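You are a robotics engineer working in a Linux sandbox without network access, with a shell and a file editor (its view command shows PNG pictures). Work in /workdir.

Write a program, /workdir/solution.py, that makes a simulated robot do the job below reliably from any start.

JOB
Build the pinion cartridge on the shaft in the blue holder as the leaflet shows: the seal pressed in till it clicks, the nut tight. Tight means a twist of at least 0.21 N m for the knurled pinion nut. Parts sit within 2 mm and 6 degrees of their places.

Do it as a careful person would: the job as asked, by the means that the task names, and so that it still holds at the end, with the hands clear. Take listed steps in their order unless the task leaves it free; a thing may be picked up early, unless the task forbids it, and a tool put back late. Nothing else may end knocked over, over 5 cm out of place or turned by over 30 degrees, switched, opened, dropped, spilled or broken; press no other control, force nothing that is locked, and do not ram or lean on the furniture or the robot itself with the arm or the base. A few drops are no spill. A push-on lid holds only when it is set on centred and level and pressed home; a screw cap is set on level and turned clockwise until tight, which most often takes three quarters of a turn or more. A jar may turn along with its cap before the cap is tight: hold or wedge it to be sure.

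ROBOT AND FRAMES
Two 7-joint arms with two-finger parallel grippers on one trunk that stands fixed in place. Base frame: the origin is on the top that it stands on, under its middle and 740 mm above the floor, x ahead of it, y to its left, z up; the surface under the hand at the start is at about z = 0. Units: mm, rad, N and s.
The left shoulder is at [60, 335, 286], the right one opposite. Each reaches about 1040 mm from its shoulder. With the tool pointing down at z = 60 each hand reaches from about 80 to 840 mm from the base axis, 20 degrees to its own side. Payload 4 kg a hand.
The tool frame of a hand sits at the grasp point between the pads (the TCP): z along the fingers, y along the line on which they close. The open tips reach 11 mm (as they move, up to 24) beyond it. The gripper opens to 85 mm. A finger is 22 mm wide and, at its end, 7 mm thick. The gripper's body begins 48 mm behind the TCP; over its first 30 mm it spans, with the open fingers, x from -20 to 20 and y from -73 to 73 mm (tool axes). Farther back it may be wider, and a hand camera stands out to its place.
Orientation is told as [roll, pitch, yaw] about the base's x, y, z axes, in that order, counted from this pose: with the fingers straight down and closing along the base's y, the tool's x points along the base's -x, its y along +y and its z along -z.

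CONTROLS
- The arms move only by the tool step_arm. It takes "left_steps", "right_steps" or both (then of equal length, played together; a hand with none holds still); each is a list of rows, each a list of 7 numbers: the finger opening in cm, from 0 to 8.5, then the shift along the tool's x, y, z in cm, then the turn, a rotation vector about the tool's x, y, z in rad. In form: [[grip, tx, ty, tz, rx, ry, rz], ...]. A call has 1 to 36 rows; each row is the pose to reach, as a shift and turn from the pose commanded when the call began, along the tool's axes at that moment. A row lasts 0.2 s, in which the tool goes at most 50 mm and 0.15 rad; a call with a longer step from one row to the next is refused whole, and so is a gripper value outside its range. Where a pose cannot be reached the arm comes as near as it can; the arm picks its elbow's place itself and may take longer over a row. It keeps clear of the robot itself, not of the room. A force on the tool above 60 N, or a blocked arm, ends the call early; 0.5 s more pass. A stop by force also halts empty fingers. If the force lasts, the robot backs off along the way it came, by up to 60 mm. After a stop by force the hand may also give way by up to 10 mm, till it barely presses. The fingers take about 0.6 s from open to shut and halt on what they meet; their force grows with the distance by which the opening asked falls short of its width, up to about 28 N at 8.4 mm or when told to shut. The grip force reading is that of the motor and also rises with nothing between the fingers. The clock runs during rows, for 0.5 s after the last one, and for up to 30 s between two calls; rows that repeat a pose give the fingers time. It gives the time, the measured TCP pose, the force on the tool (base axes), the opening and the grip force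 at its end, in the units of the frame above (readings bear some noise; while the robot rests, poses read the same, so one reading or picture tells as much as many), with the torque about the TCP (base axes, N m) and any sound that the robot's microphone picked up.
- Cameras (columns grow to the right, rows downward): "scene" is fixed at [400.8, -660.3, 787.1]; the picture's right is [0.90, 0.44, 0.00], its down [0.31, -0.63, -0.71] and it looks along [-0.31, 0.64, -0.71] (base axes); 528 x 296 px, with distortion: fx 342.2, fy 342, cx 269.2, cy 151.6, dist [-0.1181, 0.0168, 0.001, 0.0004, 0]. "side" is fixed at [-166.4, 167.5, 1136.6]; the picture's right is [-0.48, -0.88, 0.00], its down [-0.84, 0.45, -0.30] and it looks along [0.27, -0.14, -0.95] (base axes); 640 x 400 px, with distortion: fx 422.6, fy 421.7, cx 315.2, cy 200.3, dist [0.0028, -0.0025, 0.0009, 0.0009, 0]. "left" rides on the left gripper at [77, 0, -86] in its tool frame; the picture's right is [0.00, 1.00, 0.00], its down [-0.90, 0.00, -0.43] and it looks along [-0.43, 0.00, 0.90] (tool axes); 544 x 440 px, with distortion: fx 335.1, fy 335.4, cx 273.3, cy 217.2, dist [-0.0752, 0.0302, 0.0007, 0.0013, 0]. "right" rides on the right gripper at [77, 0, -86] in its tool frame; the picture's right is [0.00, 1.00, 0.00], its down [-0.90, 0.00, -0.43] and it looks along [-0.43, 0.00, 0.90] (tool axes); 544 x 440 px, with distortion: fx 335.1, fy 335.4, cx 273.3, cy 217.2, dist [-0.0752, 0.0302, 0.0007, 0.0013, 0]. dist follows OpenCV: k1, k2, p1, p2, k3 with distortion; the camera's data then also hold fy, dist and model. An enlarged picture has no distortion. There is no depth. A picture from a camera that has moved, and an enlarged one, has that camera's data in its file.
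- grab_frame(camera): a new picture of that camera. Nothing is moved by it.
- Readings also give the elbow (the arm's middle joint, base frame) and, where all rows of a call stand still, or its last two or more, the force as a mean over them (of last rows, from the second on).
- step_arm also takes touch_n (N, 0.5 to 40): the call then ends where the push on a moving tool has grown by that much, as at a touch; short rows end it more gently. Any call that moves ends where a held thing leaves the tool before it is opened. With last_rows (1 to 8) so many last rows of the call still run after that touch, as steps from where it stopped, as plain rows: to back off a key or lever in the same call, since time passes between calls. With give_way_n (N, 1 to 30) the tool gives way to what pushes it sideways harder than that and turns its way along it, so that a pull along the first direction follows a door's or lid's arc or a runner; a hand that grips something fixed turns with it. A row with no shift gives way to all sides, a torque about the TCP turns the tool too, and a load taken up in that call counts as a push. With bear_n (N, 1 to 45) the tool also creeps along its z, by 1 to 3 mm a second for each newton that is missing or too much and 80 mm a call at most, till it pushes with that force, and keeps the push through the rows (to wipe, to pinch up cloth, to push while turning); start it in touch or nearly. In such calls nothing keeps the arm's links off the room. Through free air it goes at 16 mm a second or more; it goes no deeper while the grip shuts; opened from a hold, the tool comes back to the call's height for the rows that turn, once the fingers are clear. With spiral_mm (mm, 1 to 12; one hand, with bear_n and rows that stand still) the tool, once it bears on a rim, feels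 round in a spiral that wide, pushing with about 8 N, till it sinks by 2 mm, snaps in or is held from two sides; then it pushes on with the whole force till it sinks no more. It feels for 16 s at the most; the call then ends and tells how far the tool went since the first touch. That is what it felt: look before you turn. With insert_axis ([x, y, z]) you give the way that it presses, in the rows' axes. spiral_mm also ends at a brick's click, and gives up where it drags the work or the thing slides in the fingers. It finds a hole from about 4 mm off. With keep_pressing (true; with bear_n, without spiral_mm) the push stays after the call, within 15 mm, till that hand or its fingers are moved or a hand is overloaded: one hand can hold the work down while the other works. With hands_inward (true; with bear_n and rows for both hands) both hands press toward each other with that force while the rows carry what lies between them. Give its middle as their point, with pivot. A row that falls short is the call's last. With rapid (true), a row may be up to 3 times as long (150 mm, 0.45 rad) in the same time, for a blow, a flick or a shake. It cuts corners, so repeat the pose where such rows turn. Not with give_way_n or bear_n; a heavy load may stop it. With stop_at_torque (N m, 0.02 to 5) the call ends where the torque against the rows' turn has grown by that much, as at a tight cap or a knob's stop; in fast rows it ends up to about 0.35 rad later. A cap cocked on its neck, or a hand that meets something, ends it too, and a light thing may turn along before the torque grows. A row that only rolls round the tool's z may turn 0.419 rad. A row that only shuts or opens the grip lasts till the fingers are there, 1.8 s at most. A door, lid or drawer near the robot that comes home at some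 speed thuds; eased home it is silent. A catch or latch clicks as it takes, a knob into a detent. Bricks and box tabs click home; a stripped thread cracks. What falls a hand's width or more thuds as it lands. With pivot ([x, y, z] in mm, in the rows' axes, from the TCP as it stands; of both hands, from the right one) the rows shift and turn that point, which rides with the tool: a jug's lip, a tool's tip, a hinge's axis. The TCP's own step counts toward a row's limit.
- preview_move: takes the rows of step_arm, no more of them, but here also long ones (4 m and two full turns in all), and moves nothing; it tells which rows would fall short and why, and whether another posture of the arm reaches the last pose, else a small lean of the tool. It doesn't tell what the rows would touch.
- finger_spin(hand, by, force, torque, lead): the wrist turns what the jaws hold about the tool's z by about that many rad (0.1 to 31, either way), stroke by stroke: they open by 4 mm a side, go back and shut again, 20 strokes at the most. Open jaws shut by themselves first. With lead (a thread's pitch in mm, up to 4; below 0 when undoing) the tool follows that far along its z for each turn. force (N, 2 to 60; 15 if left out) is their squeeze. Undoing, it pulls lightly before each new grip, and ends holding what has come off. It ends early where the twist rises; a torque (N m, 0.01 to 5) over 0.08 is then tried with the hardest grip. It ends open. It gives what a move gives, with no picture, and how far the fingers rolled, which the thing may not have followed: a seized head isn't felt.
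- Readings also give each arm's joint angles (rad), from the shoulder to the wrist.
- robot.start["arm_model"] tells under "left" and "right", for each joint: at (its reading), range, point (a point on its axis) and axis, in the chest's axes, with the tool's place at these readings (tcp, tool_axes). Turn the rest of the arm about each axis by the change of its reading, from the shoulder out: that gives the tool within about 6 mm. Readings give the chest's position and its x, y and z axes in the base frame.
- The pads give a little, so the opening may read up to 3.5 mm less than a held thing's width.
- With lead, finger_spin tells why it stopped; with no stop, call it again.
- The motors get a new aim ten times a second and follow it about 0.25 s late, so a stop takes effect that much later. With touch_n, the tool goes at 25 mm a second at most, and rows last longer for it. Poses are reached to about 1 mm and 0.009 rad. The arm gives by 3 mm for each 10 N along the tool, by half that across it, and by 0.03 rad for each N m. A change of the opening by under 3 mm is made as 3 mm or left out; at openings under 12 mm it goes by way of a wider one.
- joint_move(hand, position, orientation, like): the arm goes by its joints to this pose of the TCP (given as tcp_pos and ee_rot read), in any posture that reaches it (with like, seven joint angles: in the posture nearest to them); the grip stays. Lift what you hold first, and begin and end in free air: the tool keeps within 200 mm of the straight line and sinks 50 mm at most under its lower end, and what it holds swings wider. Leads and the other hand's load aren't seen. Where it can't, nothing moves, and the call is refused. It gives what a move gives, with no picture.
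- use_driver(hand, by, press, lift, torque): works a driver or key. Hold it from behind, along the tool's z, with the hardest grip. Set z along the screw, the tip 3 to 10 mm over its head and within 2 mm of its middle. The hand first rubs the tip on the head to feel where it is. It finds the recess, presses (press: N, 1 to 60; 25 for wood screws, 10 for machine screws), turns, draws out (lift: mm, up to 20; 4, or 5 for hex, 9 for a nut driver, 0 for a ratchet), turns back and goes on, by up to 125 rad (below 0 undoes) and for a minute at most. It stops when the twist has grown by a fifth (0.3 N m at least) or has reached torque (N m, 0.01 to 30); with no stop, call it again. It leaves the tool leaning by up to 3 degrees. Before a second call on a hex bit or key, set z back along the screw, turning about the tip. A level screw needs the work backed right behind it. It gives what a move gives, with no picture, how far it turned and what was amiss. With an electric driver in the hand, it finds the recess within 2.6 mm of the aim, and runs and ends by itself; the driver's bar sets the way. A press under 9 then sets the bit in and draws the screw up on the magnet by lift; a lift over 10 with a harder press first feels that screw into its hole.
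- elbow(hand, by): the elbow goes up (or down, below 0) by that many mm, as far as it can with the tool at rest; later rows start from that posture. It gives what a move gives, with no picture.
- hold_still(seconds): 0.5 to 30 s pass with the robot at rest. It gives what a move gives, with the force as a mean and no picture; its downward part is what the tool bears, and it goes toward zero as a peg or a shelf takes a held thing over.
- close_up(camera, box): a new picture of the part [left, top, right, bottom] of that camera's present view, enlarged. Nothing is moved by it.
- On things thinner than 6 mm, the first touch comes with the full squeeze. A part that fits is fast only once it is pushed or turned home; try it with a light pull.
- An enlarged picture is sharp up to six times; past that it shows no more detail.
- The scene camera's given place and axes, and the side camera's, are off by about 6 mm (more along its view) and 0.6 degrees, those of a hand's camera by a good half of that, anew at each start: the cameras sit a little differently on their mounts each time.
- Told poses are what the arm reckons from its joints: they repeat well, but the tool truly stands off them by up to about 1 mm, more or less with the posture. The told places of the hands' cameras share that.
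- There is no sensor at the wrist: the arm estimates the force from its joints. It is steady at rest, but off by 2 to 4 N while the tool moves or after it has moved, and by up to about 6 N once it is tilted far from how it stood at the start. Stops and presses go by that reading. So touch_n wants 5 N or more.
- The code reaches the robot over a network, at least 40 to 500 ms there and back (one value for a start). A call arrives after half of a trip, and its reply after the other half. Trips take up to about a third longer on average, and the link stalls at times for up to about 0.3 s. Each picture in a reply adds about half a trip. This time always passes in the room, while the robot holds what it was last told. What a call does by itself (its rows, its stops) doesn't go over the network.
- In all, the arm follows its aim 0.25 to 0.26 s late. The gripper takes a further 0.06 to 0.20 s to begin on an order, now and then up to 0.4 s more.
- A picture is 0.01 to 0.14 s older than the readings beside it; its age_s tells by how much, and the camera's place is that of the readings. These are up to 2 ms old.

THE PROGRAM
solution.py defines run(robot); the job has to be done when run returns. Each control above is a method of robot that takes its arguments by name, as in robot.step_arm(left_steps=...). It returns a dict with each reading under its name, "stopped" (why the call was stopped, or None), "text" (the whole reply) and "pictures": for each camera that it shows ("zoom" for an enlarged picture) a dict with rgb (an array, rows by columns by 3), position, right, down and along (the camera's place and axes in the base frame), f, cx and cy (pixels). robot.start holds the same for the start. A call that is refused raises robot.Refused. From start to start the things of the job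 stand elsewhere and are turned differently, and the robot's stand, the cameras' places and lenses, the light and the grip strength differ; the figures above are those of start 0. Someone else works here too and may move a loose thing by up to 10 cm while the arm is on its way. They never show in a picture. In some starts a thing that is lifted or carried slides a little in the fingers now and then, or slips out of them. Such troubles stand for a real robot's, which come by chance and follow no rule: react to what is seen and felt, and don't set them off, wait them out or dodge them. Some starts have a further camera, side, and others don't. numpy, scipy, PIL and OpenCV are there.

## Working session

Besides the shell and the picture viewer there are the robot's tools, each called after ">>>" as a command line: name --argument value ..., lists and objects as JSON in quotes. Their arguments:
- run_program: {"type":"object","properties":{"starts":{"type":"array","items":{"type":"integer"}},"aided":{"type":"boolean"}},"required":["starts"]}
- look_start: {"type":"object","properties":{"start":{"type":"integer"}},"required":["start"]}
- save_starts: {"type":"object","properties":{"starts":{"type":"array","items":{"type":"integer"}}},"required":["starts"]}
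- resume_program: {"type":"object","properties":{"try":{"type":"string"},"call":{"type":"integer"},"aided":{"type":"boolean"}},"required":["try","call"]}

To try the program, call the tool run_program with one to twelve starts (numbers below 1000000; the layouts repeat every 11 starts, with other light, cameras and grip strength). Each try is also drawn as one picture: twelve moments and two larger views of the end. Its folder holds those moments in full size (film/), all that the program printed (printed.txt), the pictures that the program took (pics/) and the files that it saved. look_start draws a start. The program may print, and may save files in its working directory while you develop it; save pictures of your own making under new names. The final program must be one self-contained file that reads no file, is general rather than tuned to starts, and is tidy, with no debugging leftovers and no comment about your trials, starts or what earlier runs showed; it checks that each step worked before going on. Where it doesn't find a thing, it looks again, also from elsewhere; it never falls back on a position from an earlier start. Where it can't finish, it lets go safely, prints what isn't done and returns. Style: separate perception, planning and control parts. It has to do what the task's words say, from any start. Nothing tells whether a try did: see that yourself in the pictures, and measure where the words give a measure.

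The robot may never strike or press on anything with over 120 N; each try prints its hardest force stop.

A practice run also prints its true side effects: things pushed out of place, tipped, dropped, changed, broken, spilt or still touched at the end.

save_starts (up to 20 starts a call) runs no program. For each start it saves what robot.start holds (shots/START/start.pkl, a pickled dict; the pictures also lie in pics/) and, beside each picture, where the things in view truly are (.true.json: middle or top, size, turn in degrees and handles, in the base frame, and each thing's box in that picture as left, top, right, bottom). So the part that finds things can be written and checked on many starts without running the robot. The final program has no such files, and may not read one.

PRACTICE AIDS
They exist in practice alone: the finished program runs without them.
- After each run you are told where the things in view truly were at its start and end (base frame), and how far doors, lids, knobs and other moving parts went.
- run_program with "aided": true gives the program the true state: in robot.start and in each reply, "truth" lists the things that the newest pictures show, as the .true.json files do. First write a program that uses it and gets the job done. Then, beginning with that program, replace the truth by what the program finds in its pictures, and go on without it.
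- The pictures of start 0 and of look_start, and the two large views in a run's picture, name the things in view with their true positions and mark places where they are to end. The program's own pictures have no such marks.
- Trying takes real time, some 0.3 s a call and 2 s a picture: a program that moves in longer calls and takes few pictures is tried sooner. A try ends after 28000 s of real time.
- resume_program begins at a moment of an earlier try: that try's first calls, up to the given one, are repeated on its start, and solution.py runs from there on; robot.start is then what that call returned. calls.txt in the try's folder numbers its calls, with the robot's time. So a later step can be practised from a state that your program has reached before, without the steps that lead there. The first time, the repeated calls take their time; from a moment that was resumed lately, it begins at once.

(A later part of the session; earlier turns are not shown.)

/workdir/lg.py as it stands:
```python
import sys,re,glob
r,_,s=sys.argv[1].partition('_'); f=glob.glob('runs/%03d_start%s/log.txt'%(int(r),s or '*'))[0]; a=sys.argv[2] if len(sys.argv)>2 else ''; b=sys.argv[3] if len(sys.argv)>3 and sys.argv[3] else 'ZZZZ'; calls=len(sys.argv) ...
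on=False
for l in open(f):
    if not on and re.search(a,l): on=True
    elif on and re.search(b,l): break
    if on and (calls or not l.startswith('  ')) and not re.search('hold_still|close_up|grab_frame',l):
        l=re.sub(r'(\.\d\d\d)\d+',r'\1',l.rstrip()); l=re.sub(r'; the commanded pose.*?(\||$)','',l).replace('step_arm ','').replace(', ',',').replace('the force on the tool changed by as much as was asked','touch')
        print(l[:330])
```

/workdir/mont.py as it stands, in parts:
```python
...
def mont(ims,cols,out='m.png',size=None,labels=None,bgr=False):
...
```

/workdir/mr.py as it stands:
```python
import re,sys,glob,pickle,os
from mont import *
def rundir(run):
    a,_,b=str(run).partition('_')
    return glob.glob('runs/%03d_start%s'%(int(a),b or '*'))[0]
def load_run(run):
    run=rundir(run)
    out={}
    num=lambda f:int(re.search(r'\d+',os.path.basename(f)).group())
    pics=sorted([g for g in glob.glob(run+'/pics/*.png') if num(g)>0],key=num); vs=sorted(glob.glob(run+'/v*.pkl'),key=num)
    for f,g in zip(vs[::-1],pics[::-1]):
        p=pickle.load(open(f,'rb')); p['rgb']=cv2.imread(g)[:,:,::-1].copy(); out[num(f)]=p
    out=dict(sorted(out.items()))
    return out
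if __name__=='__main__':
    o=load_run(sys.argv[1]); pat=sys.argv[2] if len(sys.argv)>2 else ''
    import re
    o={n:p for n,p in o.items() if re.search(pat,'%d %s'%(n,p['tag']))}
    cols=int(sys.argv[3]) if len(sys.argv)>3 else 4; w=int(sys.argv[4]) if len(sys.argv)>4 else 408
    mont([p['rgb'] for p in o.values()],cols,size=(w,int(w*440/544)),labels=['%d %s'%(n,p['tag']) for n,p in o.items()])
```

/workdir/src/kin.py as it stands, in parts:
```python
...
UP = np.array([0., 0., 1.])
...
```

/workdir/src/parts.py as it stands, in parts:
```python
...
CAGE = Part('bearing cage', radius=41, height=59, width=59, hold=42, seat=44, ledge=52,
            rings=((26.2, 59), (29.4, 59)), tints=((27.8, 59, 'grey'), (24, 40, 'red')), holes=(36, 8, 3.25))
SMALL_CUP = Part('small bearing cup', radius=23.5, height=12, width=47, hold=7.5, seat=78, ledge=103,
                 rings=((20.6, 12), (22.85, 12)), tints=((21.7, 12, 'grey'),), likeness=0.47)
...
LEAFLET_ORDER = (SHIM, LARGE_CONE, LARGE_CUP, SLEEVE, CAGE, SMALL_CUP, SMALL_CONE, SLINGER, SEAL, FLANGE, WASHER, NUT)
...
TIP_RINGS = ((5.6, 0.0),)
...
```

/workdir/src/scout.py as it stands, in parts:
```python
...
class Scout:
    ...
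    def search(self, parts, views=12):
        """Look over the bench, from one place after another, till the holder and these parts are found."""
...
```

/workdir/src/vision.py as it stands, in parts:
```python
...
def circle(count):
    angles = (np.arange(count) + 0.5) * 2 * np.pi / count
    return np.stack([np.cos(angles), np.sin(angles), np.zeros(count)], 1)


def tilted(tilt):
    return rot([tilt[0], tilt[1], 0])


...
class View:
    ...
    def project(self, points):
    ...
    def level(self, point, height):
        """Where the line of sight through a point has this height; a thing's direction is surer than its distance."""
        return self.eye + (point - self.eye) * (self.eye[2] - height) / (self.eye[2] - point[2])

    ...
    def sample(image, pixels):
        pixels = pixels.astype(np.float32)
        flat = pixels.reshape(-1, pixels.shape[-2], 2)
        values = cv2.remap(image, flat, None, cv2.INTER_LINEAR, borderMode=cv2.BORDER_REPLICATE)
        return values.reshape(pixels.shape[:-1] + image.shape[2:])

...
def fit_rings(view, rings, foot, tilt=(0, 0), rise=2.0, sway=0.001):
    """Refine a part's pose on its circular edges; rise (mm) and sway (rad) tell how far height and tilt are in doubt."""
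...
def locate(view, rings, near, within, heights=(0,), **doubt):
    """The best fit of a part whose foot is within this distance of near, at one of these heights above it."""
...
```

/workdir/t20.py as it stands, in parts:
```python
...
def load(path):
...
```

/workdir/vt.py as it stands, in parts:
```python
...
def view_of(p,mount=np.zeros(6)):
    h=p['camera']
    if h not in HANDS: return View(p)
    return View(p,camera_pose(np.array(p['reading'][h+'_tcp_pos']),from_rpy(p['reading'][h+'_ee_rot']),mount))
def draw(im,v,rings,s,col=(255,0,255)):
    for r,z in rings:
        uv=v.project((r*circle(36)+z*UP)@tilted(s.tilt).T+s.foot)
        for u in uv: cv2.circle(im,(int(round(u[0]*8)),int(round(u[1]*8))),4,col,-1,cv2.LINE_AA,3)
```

View /workdir/m.png

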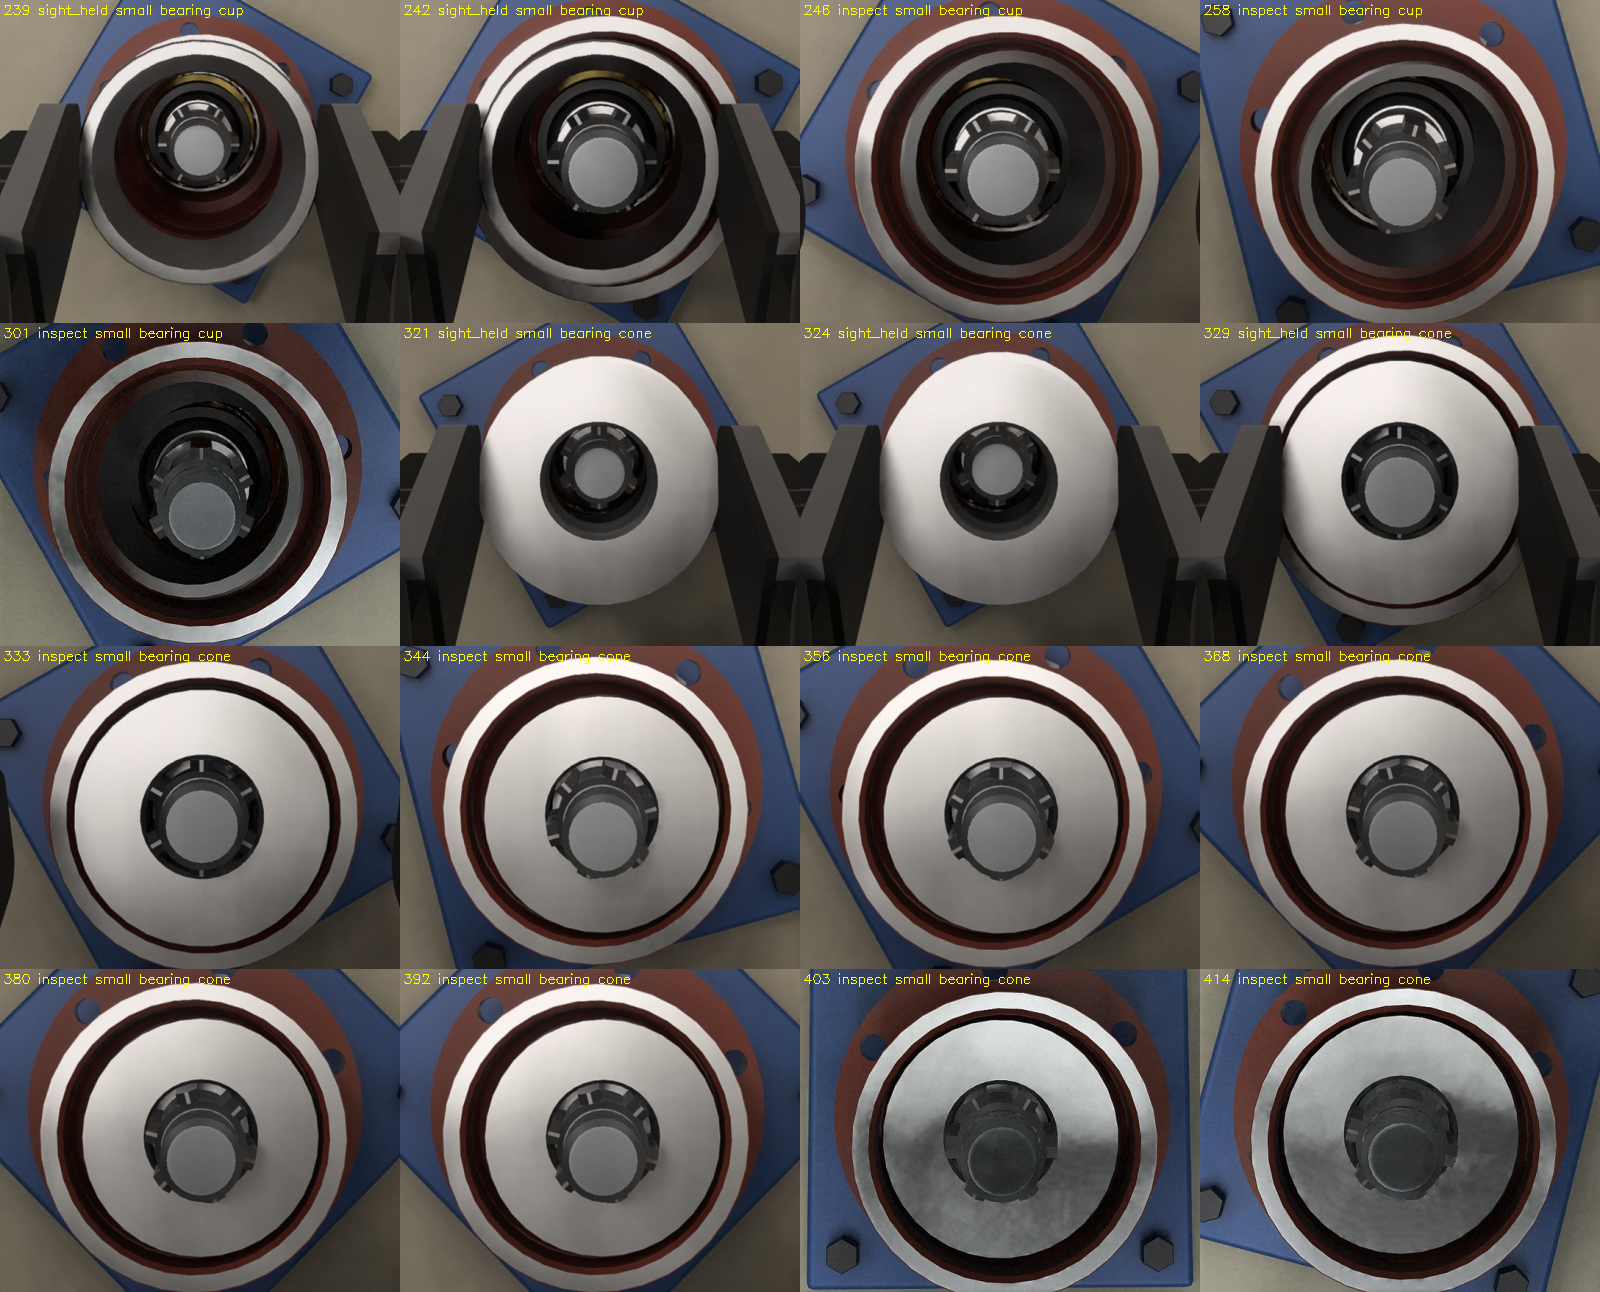

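```bash
cd /workdir && for d in runs/035_* runs/028_* runs/027_*; do echo "$d"; grep -E "^inspect (large bearing cone|large bearing cup|bearing cage|small bearing cup|small bearing cone|oil seal)" $d/log.txt | head -7| sed 's/inspect //; s/bearing //; s/ tip.*//' | tr '\n' ';' | cut -c1-330; echo; done; python3 - <<'E'
import pickle,glob,re
for d in sorted(glob.glob('runs/035_*')):
    for f in sorted(glob.glob(d+'/v*.pkl')):
        p=pickle.load(open(f,'rb'))
        if p['tag'] in('inspect bearing cage','inspect small bearing cup'):
            T={t['name']:t for t in p['truth']}
            print(d[-3:],p['tag'][8:],*[(n[:9],T[n]['centre'],T[n]['tilt']) for n in ('pinion shaft','red bearing cage','small bearing cup') if n in T and (n!='small bearing cup' or 'cup' in p['tag'])])
E
```

```text
runs/035_start121
large cone [0.2, -0.11, 0.96] 0.612;large cup [0.18, -0.31, 0.87] 0.91;cage [-0.07, 0.29, 0.94] 0.993;small cup [-0.01, 0.08, 0.48] 0.882;small cone [0.1, 0.27, 0.74] 0.756;oil seal [-0.41, 0.41, -1.58] 0.985;

runs/035_start122

runs/035_start123
large cone [0.3, -0.26, 1.08] 0.632;large cup [0.37, -0.26, 0.42] 0.926;cage [-0.21, -0.89, 0.47] 0.975;small cup [-0.38, -0.9, 0.97] 0.997;small cone [-0.06, -0.11, 1.46] 0.659;

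runs/035_start124
large cone [0.35, -0.05, 0.3] 0.622;large cup [-0.23, -0.48, 0.19] 0.825;cage [-0.18, -0.08, 0.37] 0.979;small cup [-0.5, 0.05, 0.87] 0.991;small cone [-0.4, -0.02, 1.22] 0.794;oil seal [0.38, -0.19, 2.2] 0.963;

runs/035_start125
large cone [-0.08, 0.21, 0.99] 0.647;large cup [-0.04, -0.2, 1.0] 0.955;cage [0.25, -0.37, 1.07] 0.975;small cup [-0.34, -0.05, 10.28] 0.86;small cup [-0.98, 0.27, 1.09] 0.998;small cone [-0.36, 0.29, 1.86] 0.811;oil seal [-0.27, -0.1, 1.72] 0.799;

runs/035_start126
large cone [0.42, 0.03, 0.09] 0.583;large cup [0.16, 0.34, -0.15] 0.845;cage [0.0, 0.43, -0.45] 0.945;small cup [0.22, 0.66, 0.2] 0.563;small cone [-0.41, -0.0, 1.17] 0.692;oil seal [0.21, 0.07, 1.97] 0.937;

runs/035_start127
large cone [0.37, -0.17, 0.1] 0.615;large cup [0.14, -0.24, -0.47] 0.918;cage [0.15, 0.05, 0.26] 0.974;small cup [0.31, -0.35, 0.33] 0.982;small cone [-0.09, 0.06, 0.43] 0.814;

runs/035_start128
large cone [-0.09, 0.25, 0.86] 0.643;large cup [0.52, -0.26, 0.73] 0.903;cage [-0.96, -0.09, 0.59] 0.99;small cup [-0.5, -0.18, 6.73] 0.694;small cup None None;small cup [-1.25, -0.95, 2.39] 0.504;small cone [-0.04, -0.1, 22.15] 0.997;

runs/035_start129
large cone [-0.69, -0.3, 1.03] 0.605;large cup [-0.13, 0.3, 0.39] 0.844;cage [-0.5, -0.51, 0.33] 0.978;small cup [-0.85, -0.96, 10.07] 0.811;small cup [-1.54, -0.03, 0.65] 0.992;small cone [-0.28, -0.36, 0.49] 0.663;oil seal [-1.34, -0.44, -0.98] 0.981;

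runs/035_start130
large cone [0.29, -0.35, 0.38] 0.613;large cup [0.1, 0.03, -0.19] 0.886;cage [0.05, 0.65, -0.48] 0.959;small cup [-0.24, 0.9, 0.25] 0.583;small cone [-0.02, 0.18, -0.27] 0.68;oil seal [-0.12, 0.76, -2.02] 0.973;

runs/035_start131
large cone [0.41, -0.04, 0.19] 0.621;large cup [0.51, -0.08, -0.09] 0.942;cage [0.38, 1.05, -0.1] 0.989;small cup [0.44, 1.45, 2.06] 0.603;small cone [-0.03, 0.09, 21.38] 0.995;small cone [-0.07, 0.06, 10.53] 0.904;small cone [-0.12, 0.09, 10.33] 0.864;

runs/028_start111

runs/028_start112

runs/028_start113
large cone [0.07, -0.23, 0.61] [-0.25, 0.08] 0.675 [0.5299999713897705, 0.7400000095367432, 0.7599999904632568];large cup [0.2, 0.07, 0.19] [0.17, 0.02] 0.873 [0.9100000262260437, 0.8399999737739563];cage [-0.25, -0.33, 0.07] [0.04, -0.05] 0.957 [0.9900000095367432, 0.9200000166893005];small cup [-0.72, -0.94, 0.86] [0.03, 0.02]

runs/028_start114
large cone [-0.02, -0.54, 0.69] [-0.02, 0.11] 0.7 [0.5899999737739563, 0.75, 0.7599999904632568];large cup [-0.28, -0.49, 1.02] [0.09, -0.06] 0.886 [0.8299999833106995, 0.9399999976158142];cage [-0.4, -0.01, 0.87] [0.08, 0.04] 0.992 [1.0, 0.9900000095367432];small cup [-0.24, 0.06, 1.09] [0.04, -0.0] 0.998 [1.0, 1.0];small cone 

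runs/028_start115
large cone [0.04, -0.41, 0.47] [-0.29, 0.15] 0.7 [0.5, 0.7900000214576721, 0.8100000023841858];large cup [0.36, -0.19, -0.51] [-0.03, -0.08] 0.927 [0.9700000286102295, 0.8799999952316284];cage [0.17, 0.03, -0.41] [0.01, 0.09] 0.938 [0.9900000095367432, 0.8899999856948853];small cup [-1.27, -0.01, 17.97] [-0.13, -0.03] 0.781 [0.9

runs/028_start116
large cone [1.96, 0.1, -0.91] [0.07, 0.5] 0.36 [0.6200000047683716, 0.2800000011920929, 0.18000000715255737];large cup [0.03, 0.39, -4.2] [0.02, -0.02] 0.919 [0.9900000095367432, 0.8500000238418579];

runs/027_start110
large cone [0.19, -0.27, 0.95] [0.0, 0.02] 0.683 [0.5400000214576721, 0.6700000166893005, 0.8299999833106995];large cup [0.58, 0.11, 0.98] [0.06, -0.0] 0.91 [0.8700000047683716, 0.949999988079071];cage [0.11, -0.16, 0.85] [0.32, -0.1] 0.988 [1.0, 0.9800000190734863];small cup [-0.15, -0.4, 0.51] [0.03, -0.0] 0.973 [0.97000002861

121 bearing cage ('pinion sh', [180.0, -30.0, 70.0], 0) ('red beari', [180.0, -30.0, 74.0], 0)
121 small bearing cup ('pinion sh', [180.0, -30.0, 70.0], 0) ('red beari', [180.0, -30.0, 74.0], 0) ('small bea', [180.0, -30.0, 84.0], 0)
123 bearing cage ('pinion sh', [120.0, -20.0, 70.0], 0) ('red beari', [120.0, -21.0, 74.0], 0)
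123 small bearing cup ('pinion sh', [120.0, -20.0, 70.0], 0) ('red beari', [120.0, -21.0, 74.0], 0) ('small bea', [120.0, -21.0, 84.0], 0)
124 bearing cage ('pinion sh', [170.0, 30.0, 70.0], 0) ('red beari', [170.0, 30.0, 74.0], 0)
124 small bearing cup ('pinion sh', [170.0, 30.0, 70.0], 0) ('red beari', [170.0, 30.0, 74.0], 0) ('small bea', [170.0, 30.0, 84.0], 0)
125 bearing cage ('pinion sh', [180.0, -330.0, 70.0], 0) ('red beari', [180.0, -330.0, 74.0], 0)
125 small bearing cup ('pinion sh', [180.0, -330.0, 70.0], 0) ('red beari', [180.0, -330.0, 74.0], 0) ('small bea', [180.0, -330.0, 94.0], 9)
125 small bearing cup ('pinion sh', [180.0, -330.0, 70.0], 0) ('red beari', [179.0, -330.0, 74.0], 0) ('small bea', [179.0, -330.0, 84.0], 0)
126 bearing cage ('pinion sh', [120.0, 30.0, 70.0], 0) ('red beari', [120.0, 30.0, 74.0], 0)
126 small bearing cup ('pinion sh', [120.0, 30.0, 70.0], 0) ('red beari', [120.0, 30.0, 74.0], 0) ('small bea', [120.0, 31.0, 84.0], 0)
127 bearing cage ('pinion sh', [120.0, 30.0, 70.0], 0) ('red beari', [120.0, 30.0, 74.0], 0)
127 small bearing cup ('pinion sh', [120.0, 30.0, 70.0], 0) ('red beari', [120.0, 30.0, 74.0], 0) ('small bea', [120.0, 30.0, 84.0], 0)
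128 bearing cage ('pinion sh', [170.0, -20.0, 70.0], 0) ('red beari', [169.0, -20.0, 74.0], 0)
128 small bearing cup ('pinion sh', [170.0, -20.0, 70.0], 0) ('red beari', [169.0, -20.0, 74.0], 0) ('small bea', [169.0, -20.0, 89.0], 19)
128 small bearing cup ('pinion sh', [170.0, -20.0, 70.0], 0) ('red beari', [169.0, -20.0, 74.0], 0) ('small bea', [169.0, -20.0, 89.0], 19)
128 small bearing cup ('pinion sh', [170.0, -20.0, 70.0], 0) ('red beari', [169.0, -20.0, 74.0], 0) ('small bea', [169.0, -20.0, 89.0], 19)
129 bearing cage ('pinion sh', [120.0, 30.0, 70.0], 0) ('red beari', [120.0, 29.0, 74.0], 0)
129 small bearing cup ('pinion sh', [120.0, 30.0, 70.0], 0) ('red beari', [120.0, 29.0, 74.0], 0) ('small bea', [119.0, 29.0, 94.0], 10)
129 small bearing cup ('pinion sh', [120.0, 30.0, 70.0], 0) ('red beari', [119.0, 30.0, 74.0], 0) ('small bea', [119.0, 30.0, 84.0], 0)
130 bearing cage ('pinion sh', [120.0, -20.0, 70.0], 0) ('red beari', [120.0, -20.0, 74.0], 0)
130 small bearing cup ('pinion sh', [120.0, -20.0, 70.0], 0) ('red beari', [120.0, -20.0, 74.0], 0) ('small bea', [120.0, -19.0, 84.0], 0)
131 bearing cage ('pinion sh', [170.0, -20.0, 70.0], 0) ('red beari', [171.0, -19.0, 74.0], 0)
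131 small bearing cup ('pinion sh', [170.0, -20.0, 70.0], 0) ('red beari', [171.0, -19.0, 74.0], 0) ('small bea', [171.0, -19.0, 89.0], 17)
```

```bash
cd /workdir && cat vt.py | head -40; cat t18.py | head -40; python3 lg.py 35_129 'DONE fit the bearing cage' 'inspect' c | cut -c1-200 | tail -28
```

```text
import sys; sys.path.insert(0,'/workdir/src')
from mr import *; from vision import *
def view_of(p,mount=np.zeros(6)):
    h=p['camera']
    if h not in HANDS: return View(p)
    return View(p,camera_pose(np.array(p['reading'][h+'_tcp_pos']),from_rpy(p['reading'][h+'_ee_rot']),mount))
def draw(im,v,rings,s,col=(255,0,255)):
    for r,z in rings:
        uv=v.project((r*circle(36)+z*UP)@tilted(s.tilt).T+s.foot)
        for u in uv: cv2.circle(im,(int(round(u[0]*8)),int(round(u[1]*8))),4,col,-1,cv2.LINE_AA,3)
from vt import *
import sys
by={p.name:p for p in LEAFLET_ORDER}
NAMES = dict(zip(LEAFLET_ORDER, ['brass depth shim', 'large bearing cone', 'large bearing cup', 'black spacer sleeve', 'red bearing cage', 'small bearing cup', 'small bearing cone', 'black oil slinger', 'green oil seal', 'splined drive flange', 'pinion washer', 'knurled pinion nut']))
data=[]
for run in sys.argv[1:]:
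    d=rundir(run); cks=sorted(glob.glob(d+'/ck_*.pk'),key=lambda f:int(re.search(r'ck_(\d+)',f).group(1)))
    if not cks: continue
    ck=pickle.load(open(cks[-1],'rb'))
    for n,p in load_run(run).items():
        if p['tag'].startswith('inspect') and p['camera'] in ck['mounts']:
            part=by[p['tag'][8:]]
            T={t['name']:t for t in p['truth'] or []}
            data.append((run,n,part.name,p,ck['mounts'][p['camera']],ck['tip'],{q.name:(T[NAMES[q]]['centre'],T[NAMES[q]]['foot_top_z'],T[NAMES[q]]['tilt']) for q in LEAFLET_ORDER if NAMES[q] in T}))
pickle.dump(data,open('/tmp/insp.pk','wb')); print(len(data))
for r in data: print(r[0],r[1],r[2],r[6].get(r[2],[0,None])[1],end='; ')
   200 left  t 333.2 [119.9,156.1,42.1] [-0.002,0.522,-0.527] F [-0.7,1.5,-3.2] w 45.9 30.5
   201 left  t 335.2 [118.2,148.5,77.5] [-0.002,0.522,-0.527] F [0.2,0.9,-3.1] w 45.9 30.6
   202 joint_move left  t 336.5 [118.1,148.1,126.8] [-0.003,0.522,-0.527] F [-1.4,0.7,-3.6] w 45.9 30.7
   203 joint_move left  t 339.2 [128.5,30.3,242.9] [0.0,0.524,0.002] F [-0.8,1.4,-3.3] w 45.9 30.9
   204 joint_move left  t 340.5 [128.2,29.8,192.5] [0.002,0.524,0.002] F [0.4,1.0,-3.1] w 45.9 31.0
mount 0.0 0.018 [0.93,0.36,0.0,1.98,-0.45,1.17,2.47]
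   205 left  t 342.3 [128.2,30.4,168.4] [0.002,0.524,0.002] F [-1.3,1.4,-2.7] w 45.9 30.4
    truth 207 [[121.0,30.0,147.0],145.0,0,[141.0,153.0]]
held [0.63,0.12,1.21] [-0.04,-0.03] 0.793 tip [119.93,30.43,131.99] 0.988
miss [-0.76,-0.12,-0.0] 0.0
   208 left  t 345.6 [128.1,30.4,164.4] [0.002,0.524,0.002] F [-0.1,0.5,-2.8] w 45.9 30.6
    truth 210 [[120.0,30.0,143.0],145.0,0,[137.0,149.0]]
held [0.64,0.03,1.06] [-0.05,-0.08] 0.799 tip [120.18,30.25,132.0] 0.988
miss [-0.43,-0.21,-0.0] 0.0
   211 left  t 349.0 [127.2,29.4,164.7] [0.002,0.524,0.002] F [0.0,0.9,-2.6] w 45.9 31.0
    truth 213 [[120.0,29.0,143.0],145.0,0,[137.0,149.0]]
held [0.65,0.02,1.16] [-0.05,-0.11] 0.807 tip [119.98,30.07,132.01] 0.986
miss [0.27,0.62,-0.0] 0.0
   214 left  t 352.4 [127.6,30.4,164.2] [0.002,0.524,0.002] F [-0.7,0.2,-2.7] w 45.9 30.8
    truth 216 [[120.0,30.0,143.0],145.0,0,[137.0,149.0]]
held [0.65,0.03,0.98] [-0.04,-0.11] 0.809 tip [119.95,30.05,131.99] 0.988
miss [-0.16,-0.41,-0.0] 0.0
   217 left {'touch_n': 6.0} t 357.5 [127.3,30.2,127.3] [0.002,0.524,0.002] F [-0.8,0.3,-2.0] w 45.9 30.5
down 100.702 wanted 101.0 [-0.8,0.3,-2.0]
    truth 219 [[120.0,30.0,106.0],145.0,0,[100.0,112.0]]
held [0.65,0.01,0.87] [-0.01,-0.15] 0.963 tip [120.05,30.1,132.02] 0.994
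   220 left  t 360.3 [127.4,30.1,127.3] [0.002,0.524,0.002] F [-0.9,0.4,-2.1] w 61.0 0.1
   221 left  t 361.1 [127.4,30.1,150.7] [0.0,0.522,0.002] F [-0.9,1.1,-2.3] w 61.0 0.0
```

```bash
cd /workdir && cat > t25.py <<'E'
from vt import *
from tactics import hold_offset
for d in sorted(glob.glob('runs/035_*')+glob.glob('runs/028_*')):
    run=d[5:8]+'_'+d[-3:]
    cks=sorted(glob.glob(d+'/ck_*.pk'),key=lambda f:int(re.search(r'ck_(\d+)',f).group(1)))
    if len(cks)<6: continue
    ck=pickle.load(open(cks[-1],'rb')); o=load_run(run); ax=ck['tip']*[1,1,0]
    cg=[p for p in o.values() if p['tag']=='inspect bearing cage'][-1]
    v=view_of(cg,ck['mounts'][cg['camera']]); tip=locate(v,TIP_RINGS,ck['tip'],4,rise=.3); c=locate(v,CAGE.rings,ax+44*UP,3,rise=1)
    off=(c.foot-tip.foot)[:2]
    ns=[n for n,p in o.items() if p['tag']=='sight_held small bearing cup']; p=o[ns[-1]]
    v=view_of(p,ck['mounts'][p['camera']]); tip=locate(v,TIP_RINGS,ck['tip'],4,rise=.3); cup=locate(v,SMALL_CUP.rings,ax+101*UP,3,rise=1,sway=.02); c=locate(v,CAGE.rings[1:],ax+44*UP,2,rise=.5)
    r=[q for n,q in o.items() if q['tag']=='inspect small bearing cup'][0]
    t=[(t['centre'][2],t['tilt']) for t in r['truth'] if t['name']=='small bearing cup']
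    print(run,'via tip',(tip.foot[:2]+off-cup.foot[:2]).round(2),'direct',(c.foot-cup.foot)[:2].round(2),round(c.match,2),'|',np.hypot(*(c.foot-cup.foot)[:2]).round(2),t)
E
python3 t25.py 2>&1 | grep -v "^on shaft"
```

```text
028_113 via tip [-0.47 -0.16] direct [-0.55 -0.21] 0.74 | 0.59 [(84.0, 0)]
028_114 via tip [-0.54  0.18] direct [-0.55  0.32] 0.75 | 0.64 [(84.0, 0)]
028_115 via tip [0.49 0.28] direct [0.49 0.15] 0.72 | 0.52 [(84.0, 0)]
035_121 via tip [-0.51  0.61] direct [-0.7   0.56] 0.72 | 0.9 [(84.0, 0)]
035_123 via tip [-0.43 -0.36] direct [-0.48 -0.17] 0.76 | 0.51 [(84.0, 0)]
035_124 via tip [0.56 0.17] direct [0.52 0.12] 0.74 | 0.53 [(84.0, 0)]
035_125 via tip [ 0.32 -0.23] direct [ 0.33 -0.21] 0.75 | 0.39 [(94.0, 9)]
035_126 via tip [-0.1   0.17] direct [-0.07  0.11] 0.75 | 0.13 [(84.0, 0)]
035_127 via tip [-0.39  0.44] direct [-0.35  0.38] 0.76 | 0.51 [(84.0, 0)]
035_128 via tip [-1.36 -0.48] direct [-1.44 -0.42] 0.75 | 1.5 [(89.0, 19)]
035_129 via tip [-0.19 -0.61] direct [-0.13 -0.63] 0.76 | 0.64 [(94.0, 10)]
035_130 via tip [0.44 0.61] direct [0.37 0.57] 0.75 | 0.68 [(84.0, 0)]
035_131 via tip [0.81 1.48] direct [0.85 1.45] 0.74 | 1.68 [(89.0, 17)]
```

```bash
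cd /workdir && python3 t18.py 35_121 35_123 35_124 35_125 35_126 35_127 35_128 35_129 35_130 35_131 28_113 28_114 28_115 27_110 | head -1; cat > t26.py <<'E'
from vt import *
import vision; vision.log=lambda *a:None
data=pickle.load(open('/tmp/insp.pk','rb')); ims=[];lab=[]
for run,n,name,p,mount,tip0,T in data:
    if name!='small bearing cup': continue
    v=view_of(p,mount); tip=locate(v,TIP_RINGS,tip0,4,rise=.3).foot; seat=tip*[1,1,0]+78*UP; part=SMALL_CUP
    a=locate(v,part.rings,seat,1.5,rise=2.5,sway=.01)
    fits=[]
    for t in (0.17,0.32):
        for d in circle(8):
            mid=seat+(6+(10 if t<.2 else 5.5))*UP
            fits.append(fit_rings(v,part.rings,mid-tilted(t*d)@(6*UP),t*d[:2],rise=2.5,sway=.05))
    b=max(fits,key=lambda f:f.score)
    print(run,n,T[name][0][2],T[name][2],'level',a.ring_match.round(2),(a.foot-seat).round(1),'tilted',b.ring_match.round(2),np.degrees(b.tilt).round(),(b.foot-seat).round(1))
    im=p['rgb'].copy(); draw(im,v,part.rings,a if a.score>b.score-.1 else b); ims.append(im); lab.append(run+' %d'%T[name][2])
mont(ims,5,size=(380,307),labels=lab)
E
python3 t26.py
```

```text
179
35_121 269 84.0 0 level [0.88 0.96] [-0.   0.1  0.5] tilted [0.55 0.93] [-13.   7.] [-1.  -2.   1.7]
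35_123 234 84.0 0 level [1. 1.] [-0.4 -0.9  1. ] tilted [0.72 0.79] [15.  7.] [-1.4  1.5  2.4]
35_124 244 84.0 0 level [0.99 0.99] [-0.5  0.1  0.9] tilted [0.98 0.89] [  6. -12.] [1.4 1.  2. ]
35_125 212 94.0 9 level [0.34 0.55] [-1.1 -0.1  2. ] tilted [1.   0.97] [-7. -6.] [ 0.6 -1.1 11.3]
35_125 225 84.0 0 level [1. 1.] [-1.   0.3  1.1] tilted [0.94 0.94] [  8. -13.] [1.3 1.6 2. ]
35_126 235 84.0 0 level [0.43 0.97] [0.2 0.7 0.2] tilted [0.71 0.74] [-13.  -6.] [ 1.1 -1.5  1.1]
35_127 247 84.0 0 level [0.98 0.98] [ 0.3 -0.4  0.3] tilted [0.76 0.96] [  6. -14.] [2.4 0.6 1.6]
35_128 246 89.0 19 level [0.41 0.49] [-1.6 -0.4  0.2] tilted [0.61 0.94] [  8. -14.] [0.7 0.9 6. ]
35_128 258 89.0 19 level [0.45 0.49] [-1.1  0.4  1.8] tilted [0.65 0.7 ] [ 8. -6.] [1.2 0.9 8.9]
35_128 301 89.0 19 level [0.47 0.62] [-1.2 -0.9  2.4] tilted [0.63 0.87] [  9. -15.] [0.7 0.7 6.1]
35_129 223 94.0 10 level [0.24 0.55] [-1.4 -0.6  2. ] tilted [1.   0.95] [ 9. -4.] [-0.2  0.4 11. ]
35_129 235 84.0 0 level [0.99 0.99] [-1.5 -0.   0.7] tilted [0.7  0.78] [-18. -10.] [ 0.2 -2.3  8.9]
35_130 231 84.0 0 level [0.42 0.98] [-0.2  0.9  0.3] tilted [0.7  0.64] [-12.  -6.] [ 0.7 -1.   1.3]
35_131 235 89.0 17 level [0.74 0.56] [0.4 1.5 2.1] tilted [0.74 0.93] [-16.   2.] [ 0.3 -1.   4.9]
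28_113 248 84.0 0 level [1. 1.] [-0.7 -0.9  0.8] tilted [0.93 0.85] [13. -3.] [-0.2  1.   1.7]
28_114 205 84.0 0 level [1. 1.] [-0.2  0.1  1.1] tilted [1.   0.98] [14. -6.] [0.7 2.3 2. ]
28_115 194 84.0 0 level [0.39 0.98] [ 0.  -0.2  0.5] tilted [0.67 0.65] [12. -6.] [0.9 1.7 1.6]
28_115 205 84.0 0 level [0.62 0.99] [-0.5  0.4  0.4] tilted [0.37 0.99] [ -6. -15.] [ 1.8 -0.5  1.9]
27_110 253 84.0 0 level [0.97 0.97] [-0.2 -0.4  0.5] tilted [0.72 0.96] [-13.   5.] [-1.  -2.5  2.1]
```

View /workdir/m.png

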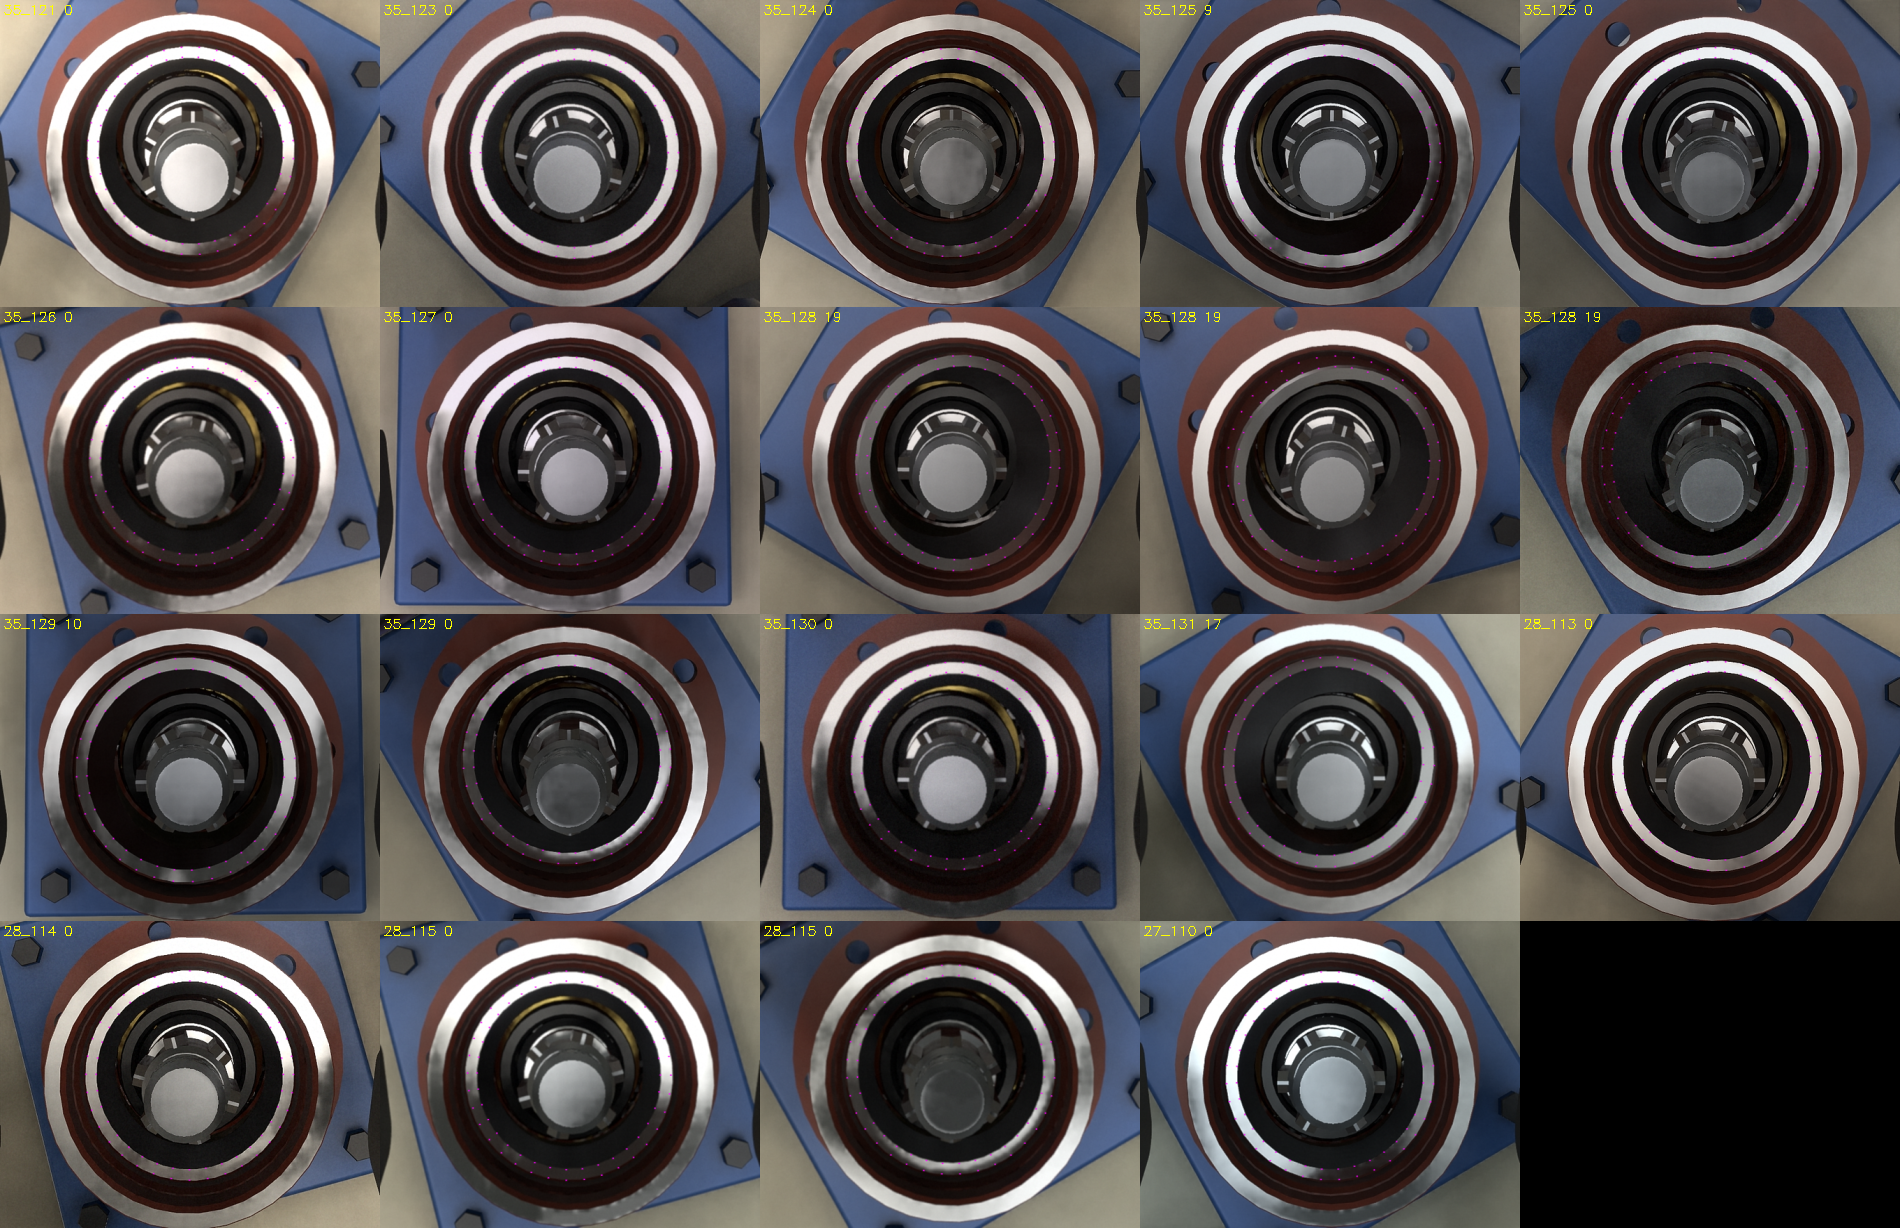

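```bash
cd /workdir && cat > t27.py <<'E'
from vt import *
import vision; vision.log=lambda *a:None
data=pickle.load(open('/tmp/insp.pk','rb'))
SEAT={'brass shim':38,'large bearing cone':39,'large bearing cup':42,'spacer sleeve':55,'bearing cage':44,'small bearing cup':78,'small bearing cone':77,'oil slinger':92.7,'oil seal':97,'drive flange':94,'washer':119,'nut':130}
for part in LEAFLET_ORDER:
    R=[];Z=[];M=[]
    for run,n,name,p,mount,tip0,T in data:
        if name!=part.name or name not in T or T[name][2]>1 or abs(T[name][1][0]-part.seat)>1.6: continue
        v=view_of(p,mount); tip=locate(v,TIP_RINGS,tip0,4,rise=.3).foot; seat=tip*[1,1,0]+part.seat*UP
        a=locate(v,part.rings,seat,1.5,rise=2.5,sway=.01); M.append(a.ring_match); Z.append(a.foot[2]-part.seat)
        img=cv2.GaussianBlur(v.tone,(0,0),1.0); row=[]
        for r,z in part.rings:
            c=v.level(a.foot+z*UP,part.seat+z)
            rs=r+np.arange(-1.5,1.5,.05); s=v.sample(img,v.project(c+rs[:,None,None]*circle(180)))
            g=np.sqrt(((s[2:]-s[:-2])**2).mean(-1)); g=(g/(g.max(0)+0.004)).mean(1); row.append(rs[1:-1][g.argmax()])
        R.append(row)
    R=np.array(R); M=np.array(M)
    print(part.name,len(R),'model',[r for r,z in part.rings],'seen',np.median(R,0).round(2),'sd',R.std(0).round(2),'dz',np.mean(Z).round(2),'match med',np.median(M,0).round(2),'min',M.min(0).round(2))
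E
python3 t27.py
```

```text
brass shim 14 model [12.9, 18.9] seen [12.95 18.9 ] sd [0.08 0.06] dz 0.19 match med [0.32 0.78] min [0.27 0.72]
large bearing cone 14 model [13.54, 16.58, 19.4] seen [13.54 17.33 19.5 ] sd [0.07 0.36 0.04] dz 0.61 match med [0.56 0.73 0.76] min [0.5  0.66 0.67]
large bearing cup 14 model [19.97, 25.03] seen [19.94 25.11] sd [0.07 0.05] dz 0.3 match med [0.93 0.9 ] min [0.79 0.82]
spacer sleeve 14 model [13.68, 16.2] seen [13.71 16.33] sd [0.08 0.13] dz 0.53 match med [0.74 0.89] min [0.66 0.76]
bearing cage 14 model [26.2, 29.4] seen [26.25 29.5 ] sd [0.12 0.06] dz 0.31 match med [0.99 0.97] min [0.99 0.89]
small bearing cup 13 model [20.6, 22.85] seen [20.45 23.05] sd [0.1  0.05] dz 0.62 match med [0.98 0.99] min [0.39 0.96]
small bearing cone 12 model [11, 22.6] seen [11.   22.78] sd [0.06 0.08] dz 0.94 match med [0.68 0.98] min [0.6  0.67]
oil slinger 11 model [10.38, 20.85] seen [ 9.93 20.9 ] sd [0.09 0.11] dz 0.19 match med [0.53 1.  ] min [0.47 0.98]
oil seal 7 model [20, 28] seen [19.9 27.8] sd [0.08 0.1 ] dz -1.05 match med [0.99 0.98] min [0.97 0.97]
drive flange 10 model [10.45, 27.75] seen [10.32 27.8 ] sd [0.05 0.1 ] dz -0.1 match med [0.62 0.95] min [0.58 0.87]
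washer 10 model [7.8, 14.7] seen [ 7.8 14.7] sd [0.03 0.03] dz -0.23 match med [1.   0.99] min [0.74 0.89]
nut 10 model [7.26, 15.1] seen [ 7.24 15.1 ] sd [0.03 0.02] dz -0.21 match med [0.99 0.96] min [0.94 0.84]
```

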